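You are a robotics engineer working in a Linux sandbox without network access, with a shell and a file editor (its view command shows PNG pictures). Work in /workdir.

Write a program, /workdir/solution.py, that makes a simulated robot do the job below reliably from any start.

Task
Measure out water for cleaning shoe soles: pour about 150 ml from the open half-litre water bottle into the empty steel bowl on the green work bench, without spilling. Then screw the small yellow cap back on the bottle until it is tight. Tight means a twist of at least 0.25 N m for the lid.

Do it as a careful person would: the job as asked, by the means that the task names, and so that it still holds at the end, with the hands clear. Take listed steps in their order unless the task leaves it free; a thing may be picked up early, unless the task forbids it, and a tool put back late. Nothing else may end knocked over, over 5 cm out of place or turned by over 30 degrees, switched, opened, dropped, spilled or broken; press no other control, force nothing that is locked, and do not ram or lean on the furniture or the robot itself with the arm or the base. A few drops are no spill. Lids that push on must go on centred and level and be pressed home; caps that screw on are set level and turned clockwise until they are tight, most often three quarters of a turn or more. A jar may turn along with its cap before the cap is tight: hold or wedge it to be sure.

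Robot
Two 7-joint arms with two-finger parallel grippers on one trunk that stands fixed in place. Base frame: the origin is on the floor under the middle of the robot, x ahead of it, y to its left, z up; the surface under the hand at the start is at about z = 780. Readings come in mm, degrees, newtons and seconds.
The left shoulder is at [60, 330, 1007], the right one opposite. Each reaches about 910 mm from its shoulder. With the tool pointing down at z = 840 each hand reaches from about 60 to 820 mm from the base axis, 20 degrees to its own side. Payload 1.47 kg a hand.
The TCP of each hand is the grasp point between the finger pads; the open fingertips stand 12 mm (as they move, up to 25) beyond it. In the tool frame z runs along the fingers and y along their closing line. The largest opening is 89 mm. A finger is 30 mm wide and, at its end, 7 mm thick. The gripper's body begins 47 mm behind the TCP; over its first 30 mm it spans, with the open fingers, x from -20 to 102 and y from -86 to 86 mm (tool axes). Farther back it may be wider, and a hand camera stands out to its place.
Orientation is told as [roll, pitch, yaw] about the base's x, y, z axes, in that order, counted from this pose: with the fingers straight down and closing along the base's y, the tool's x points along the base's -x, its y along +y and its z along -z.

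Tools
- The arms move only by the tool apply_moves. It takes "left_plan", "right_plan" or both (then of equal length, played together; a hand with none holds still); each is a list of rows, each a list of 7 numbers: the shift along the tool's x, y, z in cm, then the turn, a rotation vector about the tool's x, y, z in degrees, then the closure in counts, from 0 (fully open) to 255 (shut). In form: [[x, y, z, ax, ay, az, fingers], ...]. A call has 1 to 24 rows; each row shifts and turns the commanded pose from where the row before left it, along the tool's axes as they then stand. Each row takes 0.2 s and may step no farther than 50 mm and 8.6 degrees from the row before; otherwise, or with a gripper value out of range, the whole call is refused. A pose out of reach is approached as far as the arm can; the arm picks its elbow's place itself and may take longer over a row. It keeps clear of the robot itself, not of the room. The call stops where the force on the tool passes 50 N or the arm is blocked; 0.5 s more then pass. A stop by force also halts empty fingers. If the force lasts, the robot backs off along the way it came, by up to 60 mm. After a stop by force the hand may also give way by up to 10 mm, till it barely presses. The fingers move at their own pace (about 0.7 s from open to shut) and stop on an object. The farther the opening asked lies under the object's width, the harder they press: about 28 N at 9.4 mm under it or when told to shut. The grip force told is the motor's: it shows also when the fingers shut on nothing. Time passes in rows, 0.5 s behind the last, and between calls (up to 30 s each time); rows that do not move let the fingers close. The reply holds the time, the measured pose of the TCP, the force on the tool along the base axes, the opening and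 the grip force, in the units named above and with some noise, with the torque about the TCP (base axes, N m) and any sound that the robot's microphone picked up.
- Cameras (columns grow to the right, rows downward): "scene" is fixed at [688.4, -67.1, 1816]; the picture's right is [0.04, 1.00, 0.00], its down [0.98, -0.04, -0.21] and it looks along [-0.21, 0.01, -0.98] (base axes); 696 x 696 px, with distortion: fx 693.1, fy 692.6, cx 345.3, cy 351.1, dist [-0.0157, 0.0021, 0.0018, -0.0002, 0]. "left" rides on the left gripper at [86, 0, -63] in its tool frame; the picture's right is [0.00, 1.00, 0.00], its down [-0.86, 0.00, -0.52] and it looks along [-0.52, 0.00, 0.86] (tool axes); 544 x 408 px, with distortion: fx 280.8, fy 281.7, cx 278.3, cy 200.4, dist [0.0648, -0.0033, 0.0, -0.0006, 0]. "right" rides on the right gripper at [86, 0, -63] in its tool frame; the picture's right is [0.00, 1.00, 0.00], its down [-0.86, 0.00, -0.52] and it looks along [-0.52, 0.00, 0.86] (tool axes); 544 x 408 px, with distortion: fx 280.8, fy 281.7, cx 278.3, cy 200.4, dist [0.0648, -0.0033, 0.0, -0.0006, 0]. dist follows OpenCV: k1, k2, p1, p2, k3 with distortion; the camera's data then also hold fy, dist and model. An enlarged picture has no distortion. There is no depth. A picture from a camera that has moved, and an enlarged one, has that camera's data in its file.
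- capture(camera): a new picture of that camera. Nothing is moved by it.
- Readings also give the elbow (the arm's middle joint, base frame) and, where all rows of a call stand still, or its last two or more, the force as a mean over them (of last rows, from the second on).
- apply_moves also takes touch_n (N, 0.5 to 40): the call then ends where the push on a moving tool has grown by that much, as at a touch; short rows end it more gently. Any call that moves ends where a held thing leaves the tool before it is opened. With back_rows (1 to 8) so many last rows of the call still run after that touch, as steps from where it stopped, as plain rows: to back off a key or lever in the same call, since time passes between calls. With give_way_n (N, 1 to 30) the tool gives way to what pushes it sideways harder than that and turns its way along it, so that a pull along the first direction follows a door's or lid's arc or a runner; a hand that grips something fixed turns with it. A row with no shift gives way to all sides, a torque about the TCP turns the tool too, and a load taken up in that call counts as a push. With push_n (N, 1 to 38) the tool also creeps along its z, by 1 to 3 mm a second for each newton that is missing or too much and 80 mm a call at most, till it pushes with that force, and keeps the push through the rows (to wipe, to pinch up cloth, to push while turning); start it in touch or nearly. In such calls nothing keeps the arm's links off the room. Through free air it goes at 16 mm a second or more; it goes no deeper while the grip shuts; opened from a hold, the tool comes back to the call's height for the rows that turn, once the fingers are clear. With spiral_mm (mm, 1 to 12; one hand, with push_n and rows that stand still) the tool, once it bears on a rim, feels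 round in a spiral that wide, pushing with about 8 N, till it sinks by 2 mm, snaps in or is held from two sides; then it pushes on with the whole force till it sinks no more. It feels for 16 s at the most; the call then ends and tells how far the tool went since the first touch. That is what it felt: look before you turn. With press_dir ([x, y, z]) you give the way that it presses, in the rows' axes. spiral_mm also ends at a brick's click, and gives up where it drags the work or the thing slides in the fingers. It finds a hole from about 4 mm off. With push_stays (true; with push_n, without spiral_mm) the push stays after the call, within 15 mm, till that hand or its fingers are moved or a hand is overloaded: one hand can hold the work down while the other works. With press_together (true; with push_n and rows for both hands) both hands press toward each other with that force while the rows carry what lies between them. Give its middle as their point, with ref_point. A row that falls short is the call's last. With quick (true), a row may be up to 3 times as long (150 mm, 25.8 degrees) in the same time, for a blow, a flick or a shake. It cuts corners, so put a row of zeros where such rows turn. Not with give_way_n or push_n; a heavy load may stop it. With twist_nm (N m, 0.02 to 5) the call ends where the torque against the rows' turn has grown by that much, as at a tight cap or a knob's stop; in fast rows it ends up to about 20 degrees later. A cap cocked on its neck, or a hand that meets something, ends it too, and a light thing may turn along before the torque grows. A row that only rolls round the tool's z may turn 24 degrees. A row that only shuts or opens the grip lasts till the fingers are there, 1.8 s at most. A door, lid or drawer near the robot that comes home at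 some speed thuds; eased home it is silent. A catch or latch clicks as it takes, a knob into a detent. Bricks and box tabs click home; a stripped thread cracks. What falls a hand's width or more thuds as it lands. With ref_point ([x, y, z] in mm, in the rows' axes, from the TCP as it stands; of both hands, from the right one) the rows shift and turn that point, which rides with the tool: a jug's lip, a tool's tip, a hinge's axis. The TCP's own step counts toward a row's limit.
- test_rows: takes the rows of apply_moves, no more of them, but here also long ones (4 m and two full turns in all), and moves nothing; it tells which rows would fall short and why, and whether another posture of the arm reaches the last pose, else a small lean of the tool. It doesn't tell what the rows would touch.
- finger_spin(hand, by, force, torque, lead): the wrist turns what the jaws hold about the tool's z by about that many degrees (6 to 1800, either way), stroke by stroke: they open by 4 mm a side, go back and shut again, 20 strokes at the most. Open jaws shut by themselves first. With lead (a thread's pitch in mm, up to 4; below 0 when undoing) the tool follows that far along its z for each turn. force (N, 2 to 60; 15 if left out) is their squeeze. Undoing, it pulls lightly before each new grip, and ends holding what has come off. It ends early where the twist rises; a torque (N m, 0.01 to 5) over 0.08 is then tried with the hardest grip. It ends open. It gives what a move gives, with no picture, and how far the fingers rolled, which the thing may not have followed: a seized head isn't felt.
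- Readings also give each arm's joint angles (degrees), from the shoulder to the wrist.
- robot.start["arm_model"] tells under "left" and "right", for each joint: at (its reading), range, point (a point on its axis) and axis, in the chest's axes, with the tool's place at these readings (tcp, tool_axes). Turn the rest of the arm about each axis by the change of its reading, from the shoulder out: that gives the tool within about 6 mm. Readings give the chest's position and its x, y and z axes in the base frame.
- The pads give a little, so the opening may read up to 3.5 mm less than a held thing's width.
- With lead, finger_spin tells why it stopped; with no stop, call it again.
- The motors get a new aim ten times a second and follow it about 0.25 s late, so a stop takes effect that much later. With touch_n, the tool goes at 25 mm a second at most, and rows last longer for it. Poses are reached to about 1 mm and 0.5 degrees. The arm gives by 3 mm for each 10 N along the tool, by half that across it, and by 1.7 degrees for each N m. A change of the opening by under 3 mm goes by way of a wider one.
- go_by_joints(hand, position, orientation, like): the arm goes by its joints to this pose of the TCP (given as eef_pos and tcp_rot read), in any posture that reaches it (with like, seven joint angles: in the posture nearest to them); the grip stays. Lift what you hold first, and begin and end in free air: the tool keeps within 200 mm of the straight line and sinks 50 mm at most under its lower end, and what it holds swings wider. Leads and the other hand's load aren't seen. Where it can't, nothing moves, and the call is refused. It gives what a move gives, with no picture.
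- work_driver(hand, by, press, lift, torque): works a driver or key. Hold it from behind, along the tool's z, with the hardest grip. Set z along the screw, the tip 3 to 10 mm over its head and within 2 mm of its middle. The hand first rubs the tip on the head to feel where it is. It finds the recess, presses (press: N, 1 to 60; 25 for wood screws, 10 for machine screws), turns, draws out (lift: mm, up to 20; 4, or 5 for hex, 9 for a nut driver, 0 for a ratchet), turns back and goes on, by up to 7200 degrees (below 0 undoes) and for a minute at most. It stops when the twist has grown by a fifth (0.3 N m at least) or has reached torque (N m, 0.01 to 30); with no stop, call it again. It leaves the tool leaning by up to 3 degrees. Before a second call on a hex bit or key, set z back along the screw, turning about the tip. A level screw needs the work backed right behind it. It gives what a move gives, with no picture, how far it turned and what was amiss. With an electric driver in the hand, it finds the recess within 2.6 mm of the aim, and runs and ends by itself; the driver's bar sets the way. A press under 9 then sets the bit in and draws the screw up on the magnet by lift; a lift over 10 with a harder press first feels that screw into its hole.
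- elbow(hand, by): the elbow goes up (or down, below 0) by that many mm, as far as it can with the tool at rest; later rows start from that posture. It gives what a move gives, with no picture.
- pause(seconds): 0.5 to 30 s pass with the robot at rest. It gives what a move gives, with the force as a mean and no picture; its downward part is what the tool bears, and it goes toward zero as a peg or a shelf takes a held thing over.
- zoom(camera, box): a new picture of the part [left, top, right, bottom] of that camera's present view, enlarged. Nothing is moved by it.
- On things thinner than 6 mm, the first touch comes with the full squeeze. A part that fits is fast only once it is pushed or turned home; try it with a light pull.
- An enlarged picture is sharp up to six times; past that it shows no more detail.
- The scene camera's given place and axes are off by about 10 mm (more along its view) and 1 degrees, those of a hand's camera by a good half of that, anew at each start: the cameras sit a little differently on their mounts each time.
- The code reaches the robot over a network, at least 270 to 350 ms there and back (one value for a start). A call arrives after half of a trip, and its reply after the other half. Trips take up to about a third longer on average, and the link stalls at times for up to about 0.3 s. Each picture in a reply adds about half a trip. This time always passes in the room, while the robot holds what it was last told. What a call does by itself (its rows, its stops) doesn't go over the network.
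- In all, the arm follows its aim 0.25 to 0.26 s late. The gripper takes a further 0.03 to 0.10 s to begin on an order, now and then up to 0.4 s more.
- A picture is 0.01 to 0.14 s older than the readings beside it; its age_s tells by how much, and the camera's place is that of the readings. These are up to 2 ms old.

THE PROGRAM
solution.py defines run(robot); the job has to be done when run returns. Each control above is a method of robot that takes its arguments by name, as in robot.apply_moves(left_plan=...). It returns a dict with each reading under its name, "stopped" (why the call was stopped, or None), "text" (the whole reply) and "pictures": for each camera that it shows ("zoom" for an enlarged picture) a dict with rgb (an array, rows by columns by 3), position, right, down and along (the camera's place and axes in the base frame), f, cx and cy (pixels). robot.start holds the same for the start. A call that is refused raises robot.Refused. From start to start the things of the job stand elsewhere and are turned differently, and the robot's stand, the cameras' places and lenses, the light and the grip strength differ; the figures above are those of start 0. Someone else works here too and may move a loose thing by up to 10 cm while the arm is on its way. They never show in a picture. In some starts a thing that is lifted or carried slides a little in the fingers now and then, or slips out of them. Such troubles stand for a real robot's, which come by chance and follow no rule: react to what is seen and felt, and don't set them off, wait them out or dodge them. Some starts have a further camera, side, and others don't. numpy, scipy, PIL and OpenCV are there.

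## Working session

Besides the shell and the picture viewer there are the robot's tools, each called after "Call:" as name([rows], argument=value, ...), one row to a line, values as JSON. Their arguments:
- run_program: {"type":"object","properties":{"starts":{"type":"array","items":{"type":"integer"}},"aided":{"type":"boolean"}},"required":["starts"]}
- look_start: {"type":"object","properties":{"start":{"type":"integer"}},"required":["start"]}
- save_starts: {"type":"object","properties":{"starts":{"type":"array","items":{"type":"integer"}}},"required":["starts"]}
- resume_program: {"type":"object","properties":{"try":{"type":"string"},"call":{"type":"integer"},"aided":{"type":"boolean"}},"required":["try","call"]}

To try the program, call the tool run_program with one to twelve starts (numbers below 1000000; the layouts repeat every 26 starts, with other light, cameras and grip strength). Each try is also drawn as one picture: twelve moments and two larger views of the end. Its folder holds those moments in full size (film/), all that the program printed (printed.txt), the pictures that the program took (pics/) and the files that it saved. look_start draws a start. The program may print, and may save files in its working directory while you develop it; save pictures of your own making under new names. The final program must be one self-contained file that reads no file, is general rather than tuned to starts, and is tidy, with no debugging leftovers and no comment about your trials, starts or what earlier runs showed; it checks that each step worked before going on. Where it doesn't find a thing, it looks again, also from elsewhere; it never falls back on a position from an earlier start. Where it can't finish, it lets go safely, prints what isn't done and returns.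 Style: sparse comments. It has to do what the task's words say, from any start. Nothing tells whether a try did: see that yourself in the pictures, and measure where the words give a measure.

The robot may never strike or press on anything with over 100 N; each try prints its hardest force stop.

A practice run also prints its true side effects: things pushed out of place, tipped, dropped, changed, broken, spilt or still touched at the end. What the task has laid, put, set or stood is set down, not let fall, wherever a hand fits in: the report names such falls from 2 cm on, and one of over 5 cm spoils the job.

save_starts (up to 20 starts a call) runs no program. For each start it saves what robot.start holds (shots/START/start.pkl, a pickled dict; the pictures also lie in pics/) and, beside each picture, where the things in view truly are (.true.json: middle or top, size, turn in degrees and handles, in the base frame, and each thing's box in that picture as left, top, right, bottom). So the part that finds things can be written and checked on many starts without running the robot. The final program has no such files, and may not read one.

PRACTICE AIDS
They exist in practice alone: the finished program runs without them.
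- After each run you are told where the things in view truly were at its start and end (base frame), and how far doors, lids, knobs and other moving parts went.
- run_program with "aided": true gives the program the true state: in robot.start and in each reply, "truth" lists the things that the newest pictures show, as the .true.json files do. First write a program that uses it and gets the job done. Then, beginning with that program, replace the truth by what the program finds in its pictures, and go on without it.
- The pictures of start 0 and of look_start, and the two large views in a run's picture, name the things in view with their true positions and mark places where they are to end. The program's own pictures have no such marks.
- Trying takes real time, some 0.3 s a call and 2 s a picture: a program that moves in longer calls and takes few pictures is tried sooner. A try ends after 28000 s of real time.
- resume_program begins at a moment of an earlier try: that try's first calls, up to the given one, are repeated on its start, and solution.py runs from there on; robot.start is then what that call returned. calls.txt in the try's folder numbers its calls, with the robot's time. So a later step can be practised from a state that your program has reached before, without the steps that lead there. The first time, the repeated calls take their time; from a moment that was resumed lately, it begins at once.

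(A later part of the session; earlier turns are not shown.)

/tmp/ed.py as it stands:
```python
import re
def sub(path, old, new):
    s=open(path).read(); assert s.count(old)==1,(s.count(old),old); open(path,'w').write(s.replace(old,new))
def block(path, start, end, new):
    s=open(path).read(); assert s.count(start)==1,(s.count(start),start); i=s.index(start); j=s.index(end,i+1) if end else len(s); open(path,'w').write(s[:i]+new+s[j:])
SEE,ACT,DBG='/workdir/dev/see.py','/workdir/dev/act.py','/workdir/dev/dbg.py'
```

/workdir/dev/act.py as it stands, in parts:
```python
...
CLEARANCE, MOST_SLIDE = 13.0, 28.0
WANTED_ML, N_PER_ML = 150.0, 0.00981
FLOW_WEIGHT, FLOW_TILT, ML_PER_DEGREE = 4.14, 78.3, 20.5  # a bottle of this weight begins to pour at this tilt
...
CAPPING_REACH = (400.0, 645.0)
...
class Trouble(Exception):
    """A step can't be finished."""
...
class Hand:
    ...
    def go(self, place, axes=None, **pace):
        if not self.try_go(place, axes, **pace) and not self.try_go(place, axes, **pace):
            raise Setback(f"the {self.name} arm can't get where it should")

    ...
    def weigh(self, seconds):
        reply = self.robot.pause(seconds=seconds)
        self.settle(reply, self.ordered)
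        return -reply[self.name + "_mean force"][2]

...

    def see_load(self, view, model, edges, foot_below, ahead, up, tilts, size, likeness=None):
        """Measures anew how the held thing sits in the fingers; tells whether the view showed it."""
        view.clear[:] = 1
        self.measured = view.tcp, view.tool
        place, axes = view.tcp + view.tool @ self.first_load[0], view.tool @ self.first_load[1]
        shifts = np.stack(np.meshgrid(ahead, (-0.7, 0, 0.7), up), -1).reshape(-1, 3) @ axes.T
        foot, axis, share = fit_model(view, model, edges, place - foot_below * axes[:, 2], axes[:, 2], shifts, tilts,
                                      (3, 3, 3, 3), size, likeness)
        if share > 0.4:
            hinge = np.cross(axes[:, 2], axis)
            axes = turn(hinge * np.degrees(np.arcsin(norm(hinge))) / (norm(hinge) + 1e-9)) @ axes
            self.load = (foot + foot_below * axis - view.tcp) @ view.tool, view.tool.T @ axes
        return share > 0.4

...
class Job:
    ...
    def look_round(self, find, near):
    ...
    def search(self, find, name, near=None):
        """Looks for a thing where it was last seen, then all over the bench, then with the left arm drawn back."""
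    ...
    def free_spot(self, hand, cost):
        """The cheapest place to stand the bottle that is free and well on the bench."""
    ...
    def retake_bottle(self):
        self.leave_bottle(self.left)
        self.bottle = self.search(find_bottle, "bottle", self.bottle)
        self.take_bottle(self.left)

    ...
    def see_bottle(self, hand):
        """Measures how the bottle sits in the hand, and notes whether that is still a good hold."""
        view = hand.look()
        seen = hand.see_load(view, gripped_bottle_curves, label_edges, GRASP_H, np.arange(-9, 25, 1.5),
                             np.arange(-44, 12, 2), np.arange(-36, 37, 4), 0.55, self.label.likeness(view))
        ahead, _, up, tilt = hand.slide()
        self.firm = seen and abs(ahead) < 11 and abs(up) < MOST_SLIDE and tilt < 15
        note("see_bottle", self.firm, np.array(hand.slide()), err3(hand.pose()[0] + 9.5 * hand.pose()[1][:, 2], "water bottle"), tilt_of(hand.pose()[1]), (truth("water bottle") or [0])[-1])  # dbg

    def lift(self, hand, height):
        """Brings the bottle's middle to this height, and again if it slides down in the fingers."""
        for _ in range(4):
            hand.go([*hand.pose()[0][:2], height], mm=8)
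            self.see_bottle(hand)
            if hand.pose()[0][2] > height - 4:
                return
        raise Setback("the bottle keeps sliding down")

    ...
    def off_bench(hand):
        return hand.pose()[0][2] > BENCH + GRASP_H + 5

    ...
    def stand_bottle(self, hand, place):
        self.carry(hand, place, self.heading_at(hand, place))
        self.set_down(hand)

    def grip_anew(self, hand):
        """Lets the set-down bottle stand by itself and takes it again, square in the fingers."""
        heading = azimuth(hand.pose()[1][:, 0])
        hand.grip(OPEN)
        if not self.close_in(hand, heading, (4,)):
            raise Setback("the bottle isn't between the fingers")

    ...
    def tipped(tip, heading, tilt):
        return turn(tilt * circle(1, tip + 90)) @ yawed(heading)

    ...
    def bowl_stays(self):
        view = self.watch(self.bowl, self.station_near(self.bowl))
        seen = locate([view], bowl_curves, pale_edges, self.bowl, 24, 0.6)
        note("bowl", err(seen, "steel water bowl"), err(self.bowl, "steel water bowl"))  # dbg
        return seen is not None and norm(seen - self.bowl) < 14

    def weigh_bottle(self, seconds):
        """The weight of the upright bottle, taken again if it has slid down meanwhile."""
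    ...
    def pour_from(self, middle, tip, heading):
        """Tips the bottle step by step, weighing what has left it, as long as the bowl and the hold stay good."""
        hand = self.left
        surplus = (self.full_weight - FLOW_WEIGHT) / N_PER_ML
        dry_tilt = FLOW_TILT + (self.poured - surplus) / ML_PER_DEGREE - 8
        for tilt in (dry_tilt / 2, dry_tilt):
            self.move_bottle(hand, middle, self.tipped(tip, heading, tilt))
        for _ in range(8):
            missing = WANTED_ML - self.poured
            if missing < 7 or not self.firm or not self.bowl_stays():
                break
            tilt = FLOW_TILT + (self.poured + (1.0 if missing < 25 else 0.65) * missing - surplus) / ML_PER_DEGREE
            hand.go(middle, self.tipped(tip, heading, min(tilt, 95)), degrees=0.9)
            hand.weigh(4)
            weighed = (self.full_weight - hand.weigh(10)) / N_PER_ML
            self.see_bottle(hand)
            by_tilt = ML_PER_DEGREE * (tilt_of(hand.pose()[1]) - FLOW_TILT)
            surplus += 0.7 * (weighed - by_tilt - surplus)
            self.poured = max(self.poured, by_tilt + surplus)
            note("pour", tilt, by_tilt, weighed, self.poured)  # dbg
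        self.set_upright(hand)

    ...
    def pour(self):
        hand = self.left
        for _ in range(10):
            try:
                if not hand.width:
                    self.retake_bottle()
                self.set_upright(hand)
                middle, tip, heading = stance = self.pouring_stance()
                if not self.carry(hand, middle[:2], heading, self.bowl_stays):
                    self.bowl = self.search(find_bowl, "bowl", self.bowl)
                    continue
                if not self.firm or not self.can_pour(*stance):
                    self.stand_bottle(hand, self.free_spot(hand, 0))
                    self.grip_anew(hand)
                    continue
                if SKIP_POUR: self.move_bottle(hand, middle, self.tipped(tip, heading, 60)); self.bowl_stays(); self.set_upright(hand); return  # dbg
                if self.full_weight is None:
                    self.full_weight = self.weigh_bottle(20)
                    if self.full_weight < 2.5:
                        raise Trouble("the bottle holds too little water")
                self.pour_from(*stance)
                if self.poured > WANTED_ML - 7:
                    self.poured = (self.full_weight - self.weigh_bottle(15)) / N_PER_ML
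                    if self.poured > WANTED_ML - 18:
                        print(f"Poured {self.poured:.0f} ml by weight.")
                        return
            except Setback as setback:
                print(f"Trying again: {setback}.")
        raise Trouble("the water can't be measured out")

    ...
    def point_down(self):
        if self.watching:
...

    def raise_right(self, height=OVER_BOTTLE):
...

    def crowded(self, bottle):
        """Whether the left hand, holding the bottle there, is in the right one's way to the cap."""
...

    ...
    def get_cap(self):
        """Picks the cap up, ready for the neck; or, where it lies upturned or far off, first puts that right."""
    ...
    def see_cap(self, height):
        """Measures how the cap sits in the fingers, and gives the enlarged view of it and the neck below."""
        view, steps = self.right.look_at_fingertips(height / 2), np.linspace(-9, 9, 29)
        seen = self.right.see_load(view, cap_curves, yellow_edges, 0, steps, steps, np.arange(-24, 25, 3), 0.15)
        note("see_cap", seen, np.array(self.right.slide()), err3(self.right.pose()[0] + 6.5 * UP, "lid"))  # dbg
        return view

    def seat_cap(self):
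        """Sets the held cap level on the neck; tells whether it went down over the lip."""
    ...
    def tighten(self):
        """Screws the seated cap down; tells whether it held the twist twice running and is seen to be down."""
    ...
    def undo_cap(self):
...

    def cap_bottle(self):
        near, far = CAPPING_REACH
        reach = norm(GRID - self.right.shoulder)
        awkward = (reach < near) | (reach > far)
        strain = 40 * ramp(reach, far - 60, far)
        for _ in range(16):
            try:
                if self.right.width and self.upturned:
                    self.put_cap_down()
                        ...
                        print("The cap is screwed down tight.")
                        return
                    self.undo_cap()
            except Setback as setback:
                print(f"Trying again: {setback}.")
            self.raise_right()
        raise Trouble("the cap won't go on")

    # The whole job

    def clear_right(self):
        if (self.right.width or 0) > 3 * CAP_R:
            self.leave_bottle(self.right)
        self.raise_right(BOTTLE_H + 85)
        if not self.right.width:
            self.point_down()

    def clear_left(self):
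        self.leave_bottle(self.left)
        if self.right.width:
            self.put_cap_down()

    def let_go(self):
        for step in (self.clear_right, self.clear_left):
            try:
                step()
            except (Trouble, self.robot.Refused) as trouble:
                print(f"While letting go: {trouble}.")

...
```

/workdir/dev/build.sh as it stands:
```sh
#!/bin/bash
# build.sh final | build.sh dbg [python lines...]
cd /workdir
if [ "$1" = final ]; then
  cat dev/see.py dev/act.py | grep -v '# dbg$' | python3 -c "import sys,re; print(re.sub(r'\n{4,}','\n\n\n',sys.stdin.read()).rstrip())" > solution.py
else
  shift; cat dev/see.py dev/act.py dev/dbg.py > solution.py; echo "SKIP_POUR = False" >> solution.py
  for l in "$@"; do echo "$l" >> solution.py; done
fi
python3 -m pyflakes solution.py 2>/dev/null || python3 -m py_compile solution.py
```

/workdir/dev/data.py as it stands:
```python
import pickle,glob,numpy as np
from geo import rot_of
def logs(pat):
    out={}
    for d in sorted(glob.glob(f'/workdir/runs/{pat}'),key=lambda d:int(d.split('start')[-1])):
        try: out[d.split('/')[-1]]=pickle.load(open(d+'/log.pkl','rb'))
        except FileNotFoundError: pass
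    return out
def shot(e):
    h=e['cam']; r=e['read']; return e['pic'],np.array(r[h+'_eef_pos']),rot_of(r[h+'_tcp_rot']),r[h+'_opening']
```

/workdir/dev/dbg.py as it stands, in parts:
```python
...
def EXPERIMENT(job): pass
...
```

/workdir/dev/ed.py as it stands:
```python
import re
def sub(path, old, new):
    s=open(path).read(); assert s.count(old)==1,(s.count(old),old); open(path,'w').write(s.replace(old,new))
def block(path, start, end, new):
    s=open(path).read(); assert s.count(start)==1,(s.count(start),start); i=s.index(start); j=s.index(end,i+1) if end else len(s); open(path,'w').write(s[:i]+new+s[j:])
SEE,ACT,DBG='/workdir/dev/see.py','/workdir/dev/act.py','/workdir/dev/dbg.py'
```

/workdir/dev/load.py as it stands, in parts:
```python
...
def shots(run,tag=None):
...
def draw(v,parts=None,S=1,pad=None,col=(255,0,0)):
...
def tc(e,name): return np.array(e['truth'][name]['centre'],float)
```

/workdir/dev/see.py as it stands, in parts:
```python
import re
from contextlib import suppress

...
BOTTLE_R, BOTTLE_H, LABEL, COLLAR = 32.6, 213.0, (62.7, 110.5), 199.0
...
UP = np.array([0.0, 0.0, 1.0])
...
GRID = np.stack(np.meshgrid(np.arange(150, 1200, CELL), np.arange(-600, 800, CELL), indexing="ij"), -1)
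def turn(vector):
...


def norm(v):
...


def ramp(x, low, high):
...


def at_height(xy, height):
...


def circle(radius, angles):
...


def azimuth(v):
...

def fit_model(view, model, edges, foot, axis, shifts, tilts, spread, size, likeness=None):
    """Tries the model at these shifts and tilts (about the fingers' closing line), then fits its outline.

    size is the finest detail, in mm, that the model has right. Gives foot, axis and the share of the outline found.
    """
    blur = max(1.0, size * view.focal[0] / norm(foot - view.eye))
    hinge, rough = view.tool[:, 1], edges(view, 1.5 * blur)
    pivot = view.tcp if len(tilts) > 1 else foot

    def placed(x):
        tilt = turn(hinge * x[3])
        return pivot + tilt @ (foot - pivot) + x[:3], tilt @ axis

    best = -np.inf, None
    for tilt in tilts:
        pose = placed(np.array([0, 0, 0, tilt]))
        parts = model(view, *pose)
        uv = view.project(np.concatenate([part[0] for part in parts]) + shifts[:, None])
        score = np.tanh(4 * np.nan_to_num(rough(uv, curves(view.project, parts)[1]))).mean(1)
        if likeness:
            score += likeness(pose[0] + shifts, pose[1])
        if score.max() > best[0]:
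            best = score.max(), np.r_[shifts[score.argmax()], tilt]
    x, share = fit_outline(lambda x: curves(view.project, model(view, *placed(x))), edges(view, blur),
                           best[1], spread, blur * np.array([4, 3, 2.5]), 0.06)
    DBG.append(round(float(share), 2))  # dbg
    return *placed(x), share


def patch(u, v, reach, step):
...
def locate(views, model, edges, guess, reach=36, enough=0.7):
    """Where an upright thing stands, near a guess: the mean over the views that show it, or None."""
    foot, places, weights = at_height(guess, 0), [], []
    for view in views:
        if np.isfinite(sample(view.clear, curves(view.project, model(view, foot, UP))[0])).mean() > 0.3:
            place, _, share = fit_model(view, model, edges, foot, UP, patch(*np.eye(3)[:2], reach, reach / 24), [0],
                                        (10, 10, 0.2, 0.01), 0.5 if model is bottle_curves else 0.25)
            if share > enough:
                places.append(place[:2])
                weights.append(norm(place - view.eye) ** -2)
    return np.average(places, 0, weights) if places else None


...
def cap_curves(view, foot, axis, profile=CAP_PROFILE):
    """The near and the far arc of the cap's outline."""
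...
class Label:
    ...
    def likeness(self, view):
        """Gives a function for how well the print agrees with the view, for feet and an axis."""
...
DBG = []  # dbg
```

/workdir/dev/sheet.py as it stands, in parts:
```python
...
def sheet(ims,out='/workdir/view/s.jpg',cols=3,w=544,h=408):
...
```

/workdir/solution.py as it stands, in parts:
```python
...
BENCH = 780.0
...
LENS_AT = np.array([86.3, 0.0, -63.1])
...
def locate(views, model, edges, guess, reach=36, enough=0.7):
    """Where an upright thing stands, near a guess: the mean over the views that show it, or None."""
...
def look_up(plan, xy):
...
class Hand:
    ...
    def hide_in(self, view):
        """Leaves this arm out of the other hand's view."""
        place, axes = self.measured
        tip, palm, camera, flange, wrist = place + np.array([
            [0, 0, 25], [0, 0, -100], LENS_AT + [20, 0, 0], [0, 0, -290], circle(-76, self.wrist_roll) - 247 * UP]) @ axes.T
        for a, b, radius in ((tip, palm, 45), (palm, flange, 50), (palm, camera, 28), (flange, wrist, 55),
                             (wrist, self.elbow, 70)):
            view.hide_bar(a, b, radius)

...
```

View /workdir/runs/026_start65/film.png

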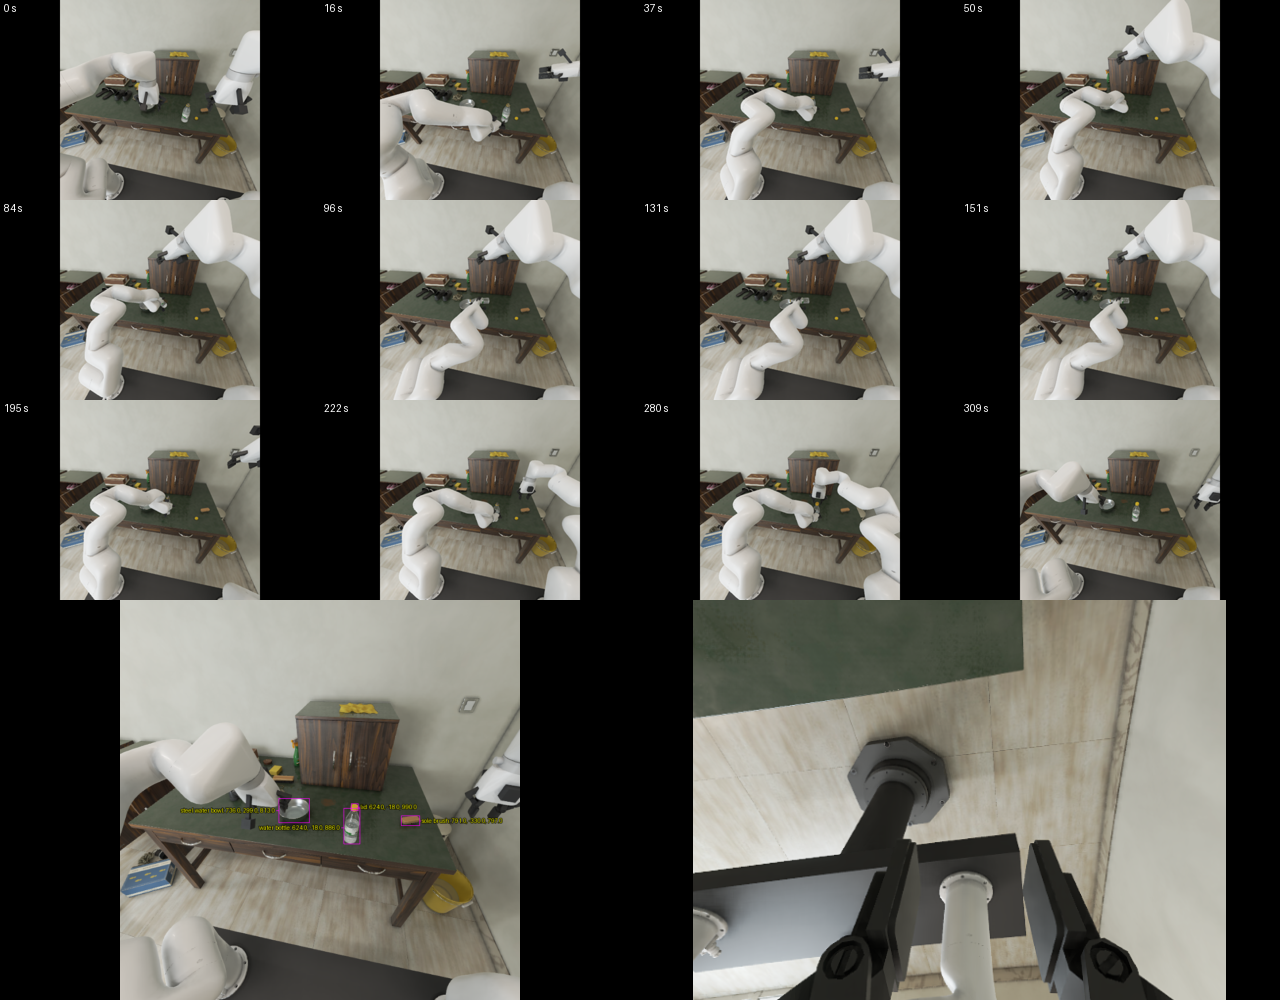

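```bash
cd /workdir && f(){ awk -v a=$2 -v b=$3 '$1>=a && $1<=b' runs/026_start$1/dbg.txt | sed -E 's/\[7[0-9.]+, [789][0-9.]+\], //; s/\.0,/,/g' | cut -c1-${4:-135}; }; echo 65; f 65 140 185; awk '$1>=150 && $1<=165' runs/026_start65/trace.txt | sed 's/ R .*//' | cut -c1-100; echo 66; f 66 255 345 | grep -v -e close_in -e see_bottle; f 66 380 382 250; echo 68; f 68 255 290 | grep -v -e close_in -e see_bottle; echo 71; f 71 215 245 | grep -v -e close_in -e see_bottle; echo 69; f 69 225 262; for s in 64 66 69; do grep -B1 ' pour' runs/026_start$s/dbg.txt | grep see_b | cut -c1-70; done
```

```text
65
151 see_bottle True [-4.8  0.  -8.5  3.7] [-2.3 -2.2 -0.7] 85.5 85 [0.75]
151 pour 85.62 147.5 148.83 148.38 
161 see_bottle True [ -6.8   0.1 -16.5   8.6] [-3.4  0.   0.1] 4.98 5 [0.82]
163 see_bottle True [ -6.7   0.  -16.5   8.6] [-2.7  0.1  0.2] 4.96 5 [0.86]
166 see_bottle True [ -6.8   0.1 -16.5   8.5] [-2.9 -0.2  0.6] 0.0 1 [0.84]
184 see_bottle True [ -6.8   0.1 -16.5   8.5] [-2.7 -0.4  0.1] 0.0 0 [0.86]
184 weight 2.63 
151 pause  L [758 166 891] [-0.9  0.4 -2.8] 58.8
151      [('bottle', [756.0, 167.0, 891.0], 85), ('lid', [670.0, -230.0, 786.0], 0)]
155 apply l L [758 165 894] [-0.3  0.2 -3.3] 58.8
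161 apply l L [760 156 899] [ 0.1  0.4 -2.6] 58.8
161      [('bottle', [756.0, 154.0, 891.0], 5), ('lid', [670.0, -230.0, 786.0], 0)]
163 apply l L [759 156 907] [-0.6 -0.2 -3.4] 58.8
163      [('bottle', [755.0, 154.0, 899.0], 5), ('lid', [670.0, -230.0, 786.0], 0)]
66
259 see_cap True [-0.2  0.4  0.8  8.8] [-0.8 -0.5  0. ] [0.89]
259 neck [-0.2 -0.2] [0. 0.] [0.84]
261 see_cap True [-0.5  0.4  0.7 14.7] [0.  0.1 0.7] [0.89]
261 neck None [-0.7  0.8] [0.05]
267 seat True 2.82 ([697, -216, 996.0], [985, 1007.0], -92, 15) 
284 spiral 2.77 ([697, -216, 996.0], [985, 1007.0], -92, 15) ([698, -216, 887.0], -105, 0) {'the right tool went since the first touc':
287 carry [ 697.1 -215.3  877. ] [ 694. -216.] 13.0 [0. 0.] 
300 set_down -0.31 [0.4 1.4] 
308 see_cap True [-0.3  0.4  0.7 11.2] [ 0.5 -0.4  0.2] [0.89]
308 neck None [0. 0.] [0.16]
310 see_cap True [-0.2  0.4  0.8  9.5] [-0.1  0.5  0.4] [0.77]
310 neck None [0. 0.] [0.09]
315 seat True 3.99 ([697, -218, 995.0], [986, 1004.0], -92, 9) 
333 spiral 5.8 ([697, -218, 993.0], [986, 1000.0], -92, 1) ([697, -219, 887.0], -105, 1) {'the right tool went since the first touc': [
336 off right [-1.3  1.6 -5.9] {} 
381 off right [-1.1  0.4 -7.1] {'right hand out of reach, approached as f': 'row 4 (row 4: the arm is stretched; short by 7.0 mm and 0.0 degrees)'} 
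68
264 set_down 0.05 [-2.1  0.3] 
273 see_cap True [1.2 1.4 0.6 4.6] [ 0.5 -0.1  0.9] [0.84]
273 neck [ 0.  -0.4] [0. 0.] [0.89]
275 see_cap True [1.2 1.4 0.6 4.5] [ 0.5 -0.6  0.6] [0.77]
275 neck [ 0.4 -0.6] [0.1 0. ] [0.84]
280 seat True -1.55 ([696, -213, 1000.0], [993, 1008.0], -91, 4) 
282 off right [ 0.3  0.8 -7.2] {'stopped': 'stopped in row 2 (right hand): it sank and bears again, or is held from two sides; the comm
282 spiral 5.64 ([696, -212, 993.0], [986, 1000.0], -91, 0) ([696, -212, 887.0], -106, 0) {'stopped': 'stopped in row 2 (right hand): i
71
224 see_cap True [-0.7  0.1  0.   2.5] [-0.  -0.6 -0.6] [0.82]
224 neck [ 0.8 -0.7] [0. 0.] [0.98]
226 see_cap True [-0.3  0.1 -0.   0.5] [ 0.6  0.4 -0.2] [0.75]
226 neck [ 0.8 -0.8] [-1.7 -0.1] [0.91]
231 seat True 0.3 ([495, 61, 999.0], [993, 1006.0], -55, 0) 
235 off right [-1.3  1.4 -6.2] {'stopped': 'stopped in row 2 (right hand): it sank and bears again, or is held from two sides; the comm
235 spiral 6.5 ([493, 62, 993.0], [986, 1000.0], -55, 0) ([493, 61, 887.0], 2, 0) {'stopped': 'stopped in row 2 (right hand): it sank a
69
226 carry [902.  224.6 877. ] [ 670. -168.] 13.0 [0. 0.] 
227 see_bottle True [-2.4 -1.1 -1.5  0.9] [-2.5 -0.9 -1.5] 1.15 0 [0.73]
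232 see_bottle True [ -3.2  -1.  -14.5   4. ] [-2.2 -0.7 -0.6] 4.32 6 [0.84]
235 see_bottle True [ -3.2  -1.  -14.4   4. ] [-2.2 -0.8 -0.7] 4.12 5 [0.85]
240 see_bottle False [ 13.2  -1.4 -30.1   0.5] [ 2.6 -1.7 -1.5] 1.13 0 [0.78]
243 see_bottle False [  7.9  -1.3 -29.2   0.2] [-3.4 -0.3 -0.2] 1.11 0 [0.94]
251 see_bottle False [  8.   -1.1 -28.7   0.9] [-3.7  0.2  0.4] 0.69 1 [0.83]
258 set_down 0.05 [-3.5  0.6] 
262 close_in 4 [-0.6 -0.2] [0.76]
102 see_bottle True [-0.9  0.3 -1.1  1.6] [-1.6 -0.9 -0.3] 83.16 83 [0
122 see_bottle True [-0.9  0.3 -1.   1.6] [-1.4 -1.1 -0.3] 84.83 85 [0
141 see_bottle True [-0.8  0.3 -1.1  1.6] [-1.7 -1.2  0.1] 85.58 86 [0
101 see_bottle True [ 1.7  0.6 -1.8  3.9] [ 1.1 -1.7 -1.1] 82.96 83 [0
120 see_bottle True [ 1.5  0.6 -1.7  3.7] [ 1.4 -1.3 -1.2] 84.59 85 [0
140 see_bottle True [ 1.4  0.5 -1.7  3.6] [ 1.3 -1.3 -1.3] 84.91 85 [0
106 see_bottle True [-5.7  0.3 -2.4  0.4] [-3.7 -1.  -0.6] 83.46 83 [0
126 see_bottle True [-5.7  0.3 -2.4  0.4] [-3.9 -1.5 -0.1] 84.8 85 [0.
145 see_bottle True [-5.6  0.3 -2.4  0.4] [-3.4 -1.4 -0.3] 85.89 86 [0
```

```bash
cd /workdir && cat > /tmp/v.py <<'E'
import sys; sys.path.insert(0,'/workdir/dev')
from load import *; from sheet import sheet
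last=None
for e in shots('026_start65'):
    b=e['truth'].get('steel water bowl',{}).get('centre')
    if b!=last: print(e['t'],e['tag'],b); last=b
ims=[]
for e in shots('026_start6[68]','see_cap')+shots('026_start70','see_cap'):
    print(e['run'],e['t'],e['v'].tcp.round(),np.degrees(np.arccos(-e['v'].tool[2,2])).round(),e['truth']['lid']['tilt'])
    v=e['v']; foot=v.tcp+v.tool@e['load'][0]; ax=(v.tool@e['load'][1])[:,2]
    ims.append((f"{e['run'][-2:]} {e['t']:.0f}",draw(v,cap_curves(v,foot,ax))))
sheet(ims,cols=4,w=400,h=300)
E
python3 /tmp/v.py; grep -E "stance|survey" runs/026_start65/dbg.txt | cut -c1-100
```

```text
1.9 survey [736.0, 297.0, 813.0]
160.6 see_bottle [736.0, 299.0, 813.0]
026_start66 258.7 [ 684. -217. 1046.] 18.0 0
026_start66 260.7 [ 691. -217. 1026.] 27.0 9
026_start66 308.4 [ 678. -221. 1041.] 32.0 14
026_start66 310.3 [ 689. -219. 1024.] 29.0 11
026_start68 273.3 [ 684. -213. 1046.] 18.0 1
026_start68 275.4 [ 694. -213. 1028.] 13.0 4
026_start70 325.8 [ 683. -214. 1047.] 18.0 1
026_start70 328.0 [ 689. -215. 1028.] 30.0 13
5 survey [ 0.3 -2. ] [ 3.8 -1.5] [ 669.8 -232.2] [0.9, 0.87, 0.92, 0.88, 1.0, 1.0, 0.67, 1.0, 0.8, 1
26 stance [756.4 156.5 890. ] 107.1 17.1 12.1 2.1 
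```

View /workdir/view/s.jpg

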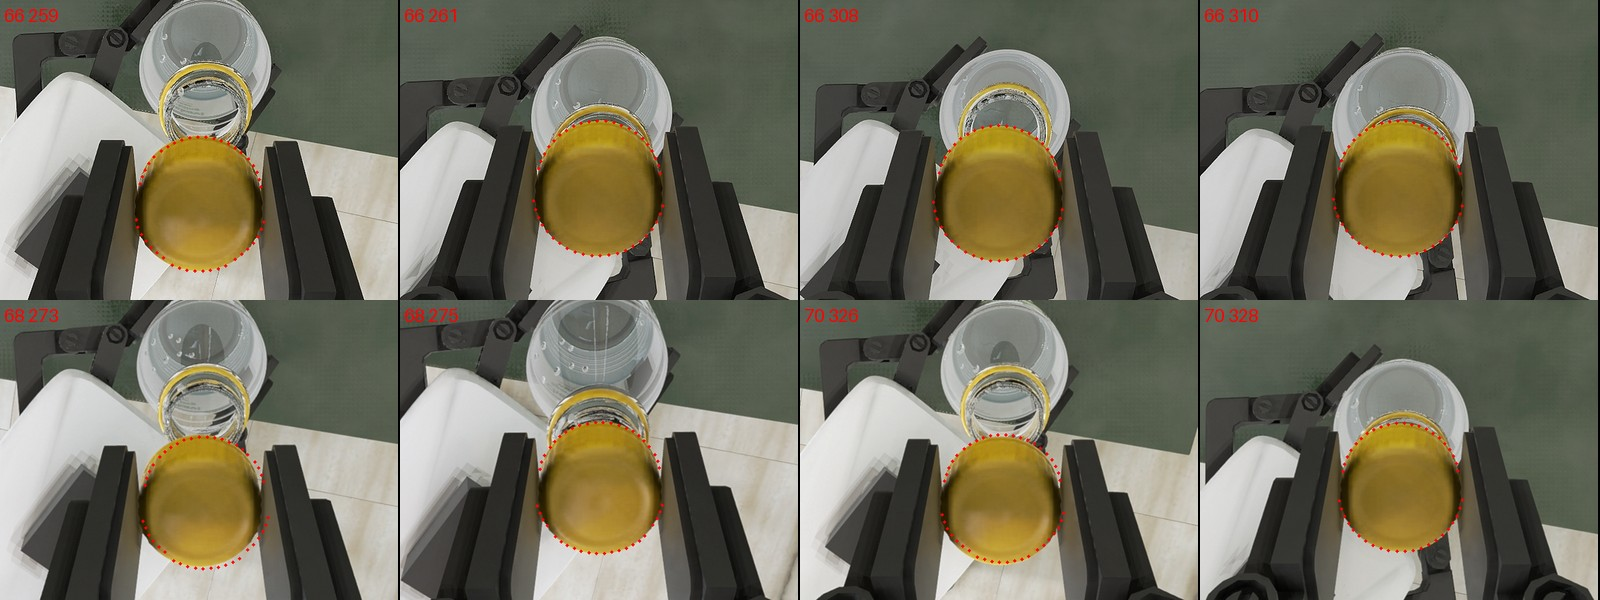

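```bash
cd /workdir && cat > dev/t_captilt.py <<'E'
import sys; sys.path.insert(0,'/workdir/dev')
from load import *
import pickle
S=[];seen={}
for e in shots('0[12][0-9]_*','see_cap take_cap'):
    if e['tag']=='take_cap': seen[e['run']]=e; continue
    g=seen.get(e['run'])
    if g is None or 'lid' not in e['truth']: continue
    v,w=e['v'],g['v']
    # load if nothing slid
    foot0=w.tool.T@(at_height(tc(g,'lid'),0)-w.tcp); ax0=w.tool.T@UP
    ax=v.tool@ax0; pred=np.degrees(np.arccos(min(1,ax[2]))); 
    d=tc(e,'lid')-(v.tcp+v.tool@foot0+6.5*ax)
    e['grasp']=g; S.append(e)
    if abs(pred-e['truth']['lid']['tilt'])>2.5 or np.linalg.norm(d)>3: print(e['run'],round(e['t']),'lean',round(np.degrees(np.arccos(min(1,-w.tool[2,2])))),'pred',round(pred),'true',e['truth']['lid']['tilt'],d.round(1))
print(len(S),len({e['run'] for e in S}))
E
python3 dev/t_captilt.py; awk '$1>=140 && $1<=162' runs/026_start65/trace.txt | cut -c1-120 | head -8
```

```text
013_start50 67 lean 0 pred 1 true 1 [0.1 0.7 5.9]
013_start50 69 lean 0 pred 1 true 1 [-0.6 -0.   6.2]
013_start51 161 lean 6 pred 6 true 0 [-3.6 -0.   0.2]
013_start51 163 lean 6 pred 6 true 0 [-3.2 -0.3  0.1]
013_start51 165 lean 6 pred 6 true 1 [-3.4 -0.9  0.6]
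016_start57 161 lean 0 pred 0 true 180 [-0.4  0.2  1. ]
016_start57 163 lean 0 pred 0 true 179 [-0.1  0.7  0.9]
016_start57 188 lean 0 pred 1 true 178 [-0.3  0.   1.6]
016_start57 190 lean 0 pred 0 true 180 [0.4 0.8 1.3]
016_start57 215 lean 0 pred 1 true 180 [-0.4  1.   1.2]
016_start57 217 lean 0 pred 3 true 177 [-0.6  0.6  1. ]
016_start57 242 lean 0 pred 1 true 179 [-0.3  0.4  1.2]
016_start57 244 lean 0 pred 1 true 179 [0.1 0.3 1.2]
016_start57 269 lean 0 pred 2 true 177 [-0.2  0.2  1.5]
016_start57 271 lean 0 pred 0 true 180 [0.3 0.1 1.5]
016_start57 295 lean 0 pred 1 true 179 [-0.6  0.   1.4]
016_start57 298 lean 0 pred 10 true 170 [ 0.3 -0.1  0.6]
016_start57 324 lean 0 pred 2 true 178 [0.2 0.5 1.4]
016_start57 326 lean 0 pred 0 true 180 [ 0.1 -0.   0.9]
016_start60 129 lean 0 pred 1 true 1 [-0.4  0.6  9.4]
016_start60 131 lean 0 pred 3 true 1 [-0.5  1.2  9.9]
017_start57 156 lean 0 pred 0 true 0 [-0.  -0.7  3. ]
017_start57 158 lean 0 pred 0 true 0 [ 0.8 -0.3  3.1]
017_start58 128 lean 0 pred 0 true 1 [-0.1  0.1  3.1]
017_start58 130 lean 0 pred 2 true 2 [ 0.1 -0.   3.3]
157 47
140 pause  L [758 166 891] [ 0.2 -0.3 -3. ] 58.8 R [ 497   72 1380] [0.3 0.8 0.1] 88.7 
151 pause  L [758 166 891] [-0.9  0.4 -2.8] 58.8 R [ 497   72 1380] [-0.4 -0.6  0.3] 88.7 
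151      [('bottle', [756.0, 167.0, 891.0], 85), ('lid', [670.0, -230.0, 786.0], 0)]
155 apply l L [758 165 894] [-0.3  0.2 -3.3] 58.8 R [ 497   72 1380] [0.2 0.1 0.2] 88.7 
161 apply l L [760 156 899] [ 0.1  0.4 -2.6] 58.8 R [ 497   73 1380] [0.8 0.3 0. ] 88.7 
161      [('bottle', [756.0, 154.0, 891.0], 5), ('lid', [670.0, -230.0, 786.0], 0)]
```

```bash
cd /workdir && python3 - <<'E'
import sys; sys.path.insert(0,'dev')
from ed import *
sub(SEE,'''def fit_model(view, model, edges, foot, axis, shifts, tilts, spread, size, likeness=None):''','''def fit_model(view, model, edges, foot, axis, shifts, spread, size, tilts=(0,), likeness=None):''')
sub(SEE,'''    pivot = view.tcp if len(tilts) > 1 else foot

    def placed(x):
        tilt = turn(hinge * x[3])
        return pivot + tilt @ (foot - pivot) + x[:3], tilt @ axis
''','''
    def placed(x):
        tilt = turn(hinge * x[3] * any(tilts))
        return view.tcp + tilt @ (foot - view.tcp) + x[:3], tilt @ axis
''')
sub(SEE,'''best[1], spread, blur''','''best[1], (*spread, 3), blur''')
sub(SEE,'''patch(*np.eye(3)[:2], reach, reach / 24), [0],
                                        (10, 10, 0.2, 0.01), 0.5''','''patch(*np.eye(3)[:2], reach, reach / 24),
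                                        (10, 10, 0.2), 0.5''')
sub(ACT,'''foot_below, ahead, up, tilts, size, likeness=None):''','''foot_below, ahead, up, size, **options):''')
sub(ACT,'''shifts, tilts,
                                      (3, 3, 3, 3), size, likeness)''','''shifts,
                                      (3, 3, 3), size, **options)''')
sub(ACT,'''np.arange(-44, 12, 2), np.arange(-36, 37, 4), 0.55, self.label.likeness(view))''','''np.arange(-44, 12, 2), 0.55, tilts=range(-36, 37, 4), likeness=self.label.likeness(view))''')
sub(ACT,'''steps, steps, np.arange(-24, 25, 3), 0.15)''','''steps, steps, 0.15)''')
E
cat > dev/t_incap.py <<'E'
import sys; sys.path.insert(0,'/workdir/dev')
from load import *
R={};first={}
for e in shots('01[7]_*','see_cap')+shots('02[1-9]_*','see_cap'):
    if e['run'] in first: continue
    first[e['run']]=1; v=e['v']; v.clear[:]=1
    place,axes=v.tcp+v.tool@e['load'][0],v.tool@e['load'][1]; st=np.linspace(-9,9,29)
    shifts=np.stack(np.meshgrid(st,(-.7,0,.7),st),-1).reshape(-1,3)@axes.T
    f,a,s=fit_model(v,cap_curves,yellow_edges,place,axes[:,2],shifts,(3,3,3),.15)
    lean=round(np.degrees(np.arccos(min(1,-v.tool[2,2])))/6)*6
    R.setdefault(lean,[]).append([s,*((f+6.5*a-tc(e,'lid'))@axes),*((place+6.5*a-tc(e,'lid'))@axes)])
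for k in sorted(R): a=np.array(R[k]); print(k,len(a),'mean',a.mean(0),'sd',a.std(0),'min share',a[:,0].min())
E
python3 dev/t_incap.py
```

```text
0 16 mean [ 0.81 -0.05 -0.3  -0.26  0.15  0.04 -0.78] sd [0.04 0.48 0.25 0.52 0.36 0.57 1.13] min share 0.7272727272727273
6 2 mean [ 0.84 -0.22  0.18 -0.58  0.62  0.09  0.13] sd [0.02 0.22 0.26 0.1  0.18 0.32 0.23] min share 0.8181818181818182
12 2 mean [ 0.88 -0.1   0.32 -0.48 -0.08  0.62 -0.33] sd [0.03 0.25 0.16 0.04 0.33 0.41 0.12] min share 0.8409090909090909
18 3 mean [ 0.84 -0.33 -0.16 -0.32 -0.52 -0.9  -0.58] sd [0.06 0.21 0.17 0.36 0.25 0.44 0.65] min share 0.7727272727272727
```

```bash
cd /workdir && cp dev/act.py dev/act_v3.py && cp dev/see.py dev/see_v3.py && python3 - <<'E'
import sys; sys.path.insert(0,'dev')
from ed import *
block(ACT,'''    def cap_bottle(self):''','''    # The whole job''','''    def capping_cost(self, penalty):
        """How unfit each cell is for capping the bottle there."""
        near, far = CAPPING_REACH
        reach = norm(GRID - self.right.shoulder)
        return 40 * ramp(reach, far - 60, far) + penalty * ((reach < near) | (reach > far))

    def fetch_cap(self):
        """Finds the cap, stands the bottle out of the way and goes for the cap; tells whether it is held ready."""
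        seen = self.look_round(find_cap, self.cap)
        self.cap = self.search(find_cap_on_side, "cap", self.cap) if seen is None else seen
        if not self.left.width and (not self.upturned or norm(self.bottle - self.cap) < 150):
            self.retake_bottle()
        if self.left.width and (self.off_bench(self.left) or self.crowded(self.bottle)):
            self.stand_bottle(self.left, self.free_spot(self.left, self.capping_cost(400) + 1e4 * self.crowded(GRID)))
            self.grip_anew(self.left)
        return self.get_cap()

    def steady_bottle(self):
        """Has the left hand hold the bottle on the bench, within the right one's reach."""
        if not self.left.width:
            self.retake_bottle()
        if self.watching:
            self.point_down()
        near, far = CAPPING_REACH
        if self.off_bench(self.left) or not near - 10 < norm(self.bottle - self.right.shoulder) < far + 10:
            spot = self.free_spot(self.left, self.capping_cost(1e4))
            self.right.go(at_height(spot - circle(45, azimuth(spot - self.right.shoulder))[:2], BOTTLE_H + 85))
            self.stand_bottle(self.left, spot)
            self.grip_anew(self.left)

    def cap_bottle(self):
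        misses = 0
        for _ in range(20):
            try:
                if self.right.width and (self.upturned or misses >= 2):
                    self.free_hands()
                if not self.right.width:
                    misses = 0
                if self.right.width or self.fetch_cap():
                    self.raise_right()
                    EXPERIMENT(self)  # dbg
                    self.steady_bottle()
                    misses += 1
                    if self.seat_cap():
                        if self.tighten():
                            print("The cap is screwed down tight.")
                            return
                        self.undo_cap()
            except Setback as setback:
                print(f"Trying again: {setback}.")
            self.raise_right()
        raise Trouble("the cap won't go on")

''')
sub(ACT,"def clear_left(self):","def free_hands(self):")
sub(ACT,"(self.clear_right, self.clear_left)","(self.clear_right, self.free_hands)")
block(ACT,'''        for _ in range(8):
            missing =''','''            self.see_bottle(hand)
            by_tilt''','''        for _ in range(9):
            missing = WANTED_ML - self.poured
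            if missing < CLOSE_ML or not self.firm or not self.bowl_stays():
                break
            tilt = FLOW_TILT + (self.poured + 0.7 * missing - surplus) / ML_PER_DEGREE
            hand.go(middle, self.tipped(tip, heading, min(tilt, 95)), degrees=0.9)
            hand.weigh(4)
            weighed = (self.full_weight - hand.weigh(10 if missing > 80 else 18)) / N_PER_ML
''')
sub(ACT,"surplus += 0.7 * (","surplus += 0.6 * (")
sub(ACT,"WANTED_ML, N_PER_ML = 150.0, 0.00981","WANTED_ML, CLOSE_ML, N_PER_ML = 150.0, 5.0, 0.00981")
sub(ACT,"self.weigh_bottle(20)","self.weigh_bottle(30)")
sub(ACT,'''                if self.poured > WANTED_ML - 7:
                    self.poured = (self.full_weight - self.weigh_bottle(15)) / N_PER_ML
                    if self.poured > WANTED_ML - 18:
''','''                if self.poured > WANTED_ML - CLOSE_ML:
                    self.poured = (self.full_weight - self.weigh_bottle(25)) / N_PER_ML
                    if self.poured > WANTED_ML - 3 * CLOSE_ML:
''')
sub(SEE,'''import re
''','''"""Pours 150 ml from the water bottle into the steel bowl, by weight, and screws the cap back on.

The left hand carries, tips and steadies the bottle; the right one watches the bench and works the cap.
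"""
import re
''')
open(DBG,'a').write('''def MOVED_TEST(d):
    """pretends that the three things were moved after they were seen"""
    survey, fetch = Job.survey, Job.get_cap; d = np.array(d, float); done = []
    def s(self):
        survey(self); self.bottle = self.bottle + d; self.bowl = self.bowl + [-d[1], d[0]]
    def g(self):
        if not done: done.append(1); self.cap = self.cap + [d[1], -d[0]]
        return fetch(self)
    Job.survey, Job.get_cap = s, g
''')
E
dev/build.sh final; awk 'length>120{print FNR": "$0}' solution.py
```

```text
390:     """The print on the bottle as a hand's camera sees it before gripping; it tells later how far the bottle has slid."""
683:             [0, 0, 25], [0, 0, -100], LENS_AT + [20, 0, 0], [0, 0, -290], circle(-76, self.wrist_roll) - 247 * UP]) @ axes.T
1134:         return np.maximum((look_up(tops, points) * (norm(points[..., :2] - self.cap) > 30) + BENCH - points[..., 2]).max(1), 0)
1324:         collar, top = (locate([view], model, yellow_edges, neck, 6, 0.5) for model in (collar_rim_curves, cap_top_curves))
```

```bash
cd /workdir && python3 - <<'E'
import sys; sys.path.insert(0,'dev')
from ed import *
sub(SEE,"The print on the bottle as a hand's camera sees it before gripping; it tells later how far the bottle has slid.","The print on the bottle as seen just before gripping; it tells later how far the bottle has slid.")
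sub(ACT,'''        tip, palm, camera, flange, wrist = place + np.array([
            [0, 0, 25], [0, 0, -100], LENS_AT + [20, 0, 0], [0, 0, -290], circle(-76, self.wrist_roll) - 247 * UP]) @ axes.T
''','''        points = 25 * UP, -100 * UP, LENS_AT + [20, 0, 0], -290 * UP, circle(-76, self.wrist_roll) - 247 * UP
        tip, palm, camera, flange, wrist = place + np.array(points) @ axes.T
''')
sub(ACT,'''        return np.maximum((look_up(tops, points) * (norm(points[..., :2] - self.cap) > 30) + BENCH - points[..., 2]).max(1), 0)
''','''        under = BENCH + look_up(tops, points) * (norm(points[..., :2] - self.cap) > 30)
        return np.maximum((under - points[..., 2]).max(1), 0)
''')
sub(ACT,'''        collar, top = (locate([view], model, yellow_edges, neck, 6, 0.5) for model in (collar_rim_curves, cap_top_curves))
''','''        collar = locate([view], collar_rim_curves, yellow_edges, neck, 6, 0.5)
        top = locate([view], cap_top_curves, yellow_edges, neck, 6, 0.5)
''')
E
dev/build.sh final; awk 'length>120{print FNR": "$0}' solution.py; grep -n -i -E "dbg|note\(|truth|EXPERIMENT|SKIP" solution.py
```

```text
(no output)
```

Call:
run_program(starts=[72,73,74,75,76,77])

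```text
start 72: the program ran to its end; ended at 337 s after 111 calls; force stops 0; side effects: none; picture: runs/027_start72/film.png
truly, at the start (base frame, mm): water bottle middle [903.0, 99.0, 886.0], turned -10.0 degrees; steel water bowl middle [738.0, 362.0, 813.0], turned -82.0 degrees
truly, at the end (base frame, mm): water bottle middle [623.0, -155.0, 886.0], turned -47.0 degrees; steel water bowl middle [738.0, 362.0, 813.0], turned -82.0 degrees; lid middle [623.0, -155.0, 990.0], turned 7.0 degrees
truly, parts that move: right bench drawer slides from 0 (shut) to 330 (open) mm: 0 at the start, 0 to 0 on the way, 0 at the end; right small cupboard door turns from 0 (shut) to 112 (open) degrees: 0 at the start, 0 to 0 on the way, 0 at the end; left small cupboard door turns from 0 (shut) to 112 (open) degrees: 0 at the start, 0 to 0 on the way, 0 at the end; middle bench drawer slides from 0 (shut) to 330 (open) mm: 0 at the start, 0 to 0 on the way, 0 at the end
Poured 154 ml by weight.
The cap is screwed down tight.

start 73: the program ran to its end; ended at 457 s after 167 calls; force stops 0; side effects: none; picture: runs/027_start73/film.png
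truly, at the start (base frame, mm): water bottle middle [626.0, -232.0, 886.0], turned 41.0 degrees; steel water bowl middle [860.0, 47.0, 813.0], turned -87.0 degrees
truly, at the end (base frame, mm): water bottle middle [674.0, -142.0, 886.0], turned 48.0 degrees; steel water bowl middle [860.0, 47.0, 813.0], turned -87.0 degrees; lid middle [674.0, -142.0, 990.0], turned 9.0 degrees; sole brush middle [769.0, -330.0, 797.0], turned -70.0 degrees
truly, parts that move: right bench drawer slides from 0 (shut) to 330 (open) mm: 0 at the start, 0 to 0 on the way, 0 at the end; right small cupboard door turns from 0 (shut) to 112 (open) degrees: 0 at the start, 0 to 0 on the way, 0 at the end; left small cupboard door turns from 0 (shut) to 112 (open) degrees: 0 at the start, 0 to 0 on the way, 0 at the end; middle bench drawer slides from 0 (shut) to 330 (open) mm: 0 at the start, 0 to 0 on the way, 0 at the end
Poured 148 ml by weight.
Trying again: the right hand lost its hold.
The cap is screwed down tight.

start 74: the program ran to its end; ended at 360 s after 113 calls; force stops 0; side effects: none; picture: runs/027_start74/film.png
truly, at the start (base frame, mm): water bottle middle [724.0, -216.0, 886.0], turned 80.0 degrees; steel water bowl middle [683.0, 186.0, 813.0], turned 83.0 degrees
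truly, at the end (base frame, mm): water bottle middle [629.0, -171.0, 886.0], turned 73.0 degrees; steel water bowl middle [683.0, 186.0, 813.0], turned 83.0 degrees; lid middle [629.0, -171.0, 990.0], turned -5.0 degrees
truly, parts that move: right bench drawer slides from 0 (shut) to 330 (open) mm: 0 at the start, 0 to 0 on the way, 0 at the end; right small cupboard door turns from 0 (shut) to 112 (open) degrees: 0 at the start, 0 to 0 on the way, 0 at the end; left small cupboard door turns from 0 (shut) to 112 (open) degrees: 0 at the start, 0 to 0 on the way, 0 at the end
Poured 158 ml by weight.
The cap is screwed down tight.

start 75: the program ran to its end; ended at 369 s after 112 calls; force stops 0; side effects: none; picture: runs/027_start75/film.png
truly, at the start (base frame, mm): water bottle middle [561.0, 10.0, 886.0], turned 27.0 degrees; steel water bowl middle [787.0, 196.0, 813.0], turned -57.0 degrees
truly, at the end (base frame, mm): water bottle middle [624.0, -27.0, 886.0], turned 22.0 degrees; steel water bowl middle [787.0, 196.0, 813.0], turned -57.0 degrees; lid middle [624.0, -27.0, 990.0], turned 19.0 degrees
truly, parts that move: right bench drawer slides from 0 (shut) to 330 (open) mm: 0 at the start, 0 to 0 on the way, 0 at the end; middle bench drawer slides from 0 (shut) to 330 (open) mm: 0 at the start, 0 to 0 on the way, 0 at the end; right small cupboard door turns from 0 (shut) to 112 (open) degrees: 0 at the start, 0 to 0 on the way, 0 at the end; left small cupboard door turns from 0 (shut) to 112 (open) degrees: 0 at the start, 0 to 0 on the way, 0 at the end
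Poured 141 ml by weight.
The cap is screwed down tight.

start 76: the program ran to its end; ended at 488 s after 194 calls; force stops 0; side effects: none; picture: runs/027_start76/film.png
truly, at the start (base frame, mm): water bottle middle [743.0, -131.0, 886.0], turned 36.0 degrees; steel water bowl middle [735.0, 197.0, 813.0], turned 167.0 degrees
truly, at the end (base frame, mm): water bottle middle [602.0, 15.0, 886.0], turned 55.0 degrees; steel water bowl middle [735.0, 197.0, 813.0], turned 167.0 degrees; lid middle [602.0, 15.0, 990.0], turned 20.0 degrees
truly, parts that move: right bench drawer slides from 0 (shut) to 330 (open) mm: 0 at the start, 0 to 0 on the way, 0 at the end; right small cupboard door turns from 0 (shut) to 112 (open) degrees: 0 at the start, 0 to 0 on the way, 0 at the end; left small cupboard door turns from 0 (shut) to 112 (open) degrees: 0 at the start, 0 to 0 on the way, 0 at the end; middle bench drawer slides from 0 (shut) to 330 (open) mm: 0 at the start, 0 to 0 on the way, 0 at the end
Poured 150 ml by weight.
The cap is screwed down tight.

start 77: the program ran to its end; ended at 390 s after 128 calls; force stops 0; side effects: none; picture: runs/027_start77/film.png
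truly, at the start (base frame, mm): water bottle middle [763.0, 74.0, 886.0], turned -101.0 degrees; steel water bowl middle [761.0, 386.0, 813.0], turned -89.0 degrees
truly, at the end (base frame, mm): water bottle middle [693.0, -214.0, 886.0], turned -124.0 degrees; steel water bowl middle [761.0, 386.0, 813.0], turned -89.0 degrees; lid middle [693.0, -214.0, 990.0], turned -3.0 degrees
truly, parts that move: right bench drawer slides from 0 (shut) to 330 (open) mm: 0 at the start, 0 to 0 on the way, 0 at the end; middle bench drawer slides from 0 (shut) to 330 (open) mm: 0 at the start, 0 to 0 on the way, 0 at the end; right small cupboard door turns from 0 (shut) to 112 (open) degrees: 0 at the start, 0 to 0 on the way, 0 at the end
Poured 151 ml by weight.
The cap is screwed down tight.
```

```bash
cd /workdir; cp solution.py dev/solution_027.py; ls runs/027_start73/pics | tail -5; ls runs/027_start73/film; cat > dev/ends.py <<'E'
import sys,glob; sys.path.insert(0,'/workdir/dev')
from sheet import sheet; from PIL import Image
ims=[]
for d in sorted(glob.glob('/workdir/runs/'+sys.argv[1]),key=lambda d:int(d.split('start')[1])):
    n=d.split('start')[1]; f=Image.open(d+'/film.png'); z=sorted(glob.glob(d+'/pics/*zoom*.png'))
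    ims.append((n,f.crop((200,730,480,900))))
    if z: ims.append((n+' cap',Image.open(z[-1])))
sheet(ims,cols=6,w=260,h=180)
E
python3 dev/ends.py '027*'
```

```text
179_zoom.png
181_zoom.json
181_zoom.png
191_zoom.json
191_zoom.png
00_0s.png
01_16s.png
02_35s.png
03_86s.png
04_115s.png
05_152s.png
06_180s.png
07_237s.png
08_282s.png
09_332s.png
10_394s.png
11_457s.png
```

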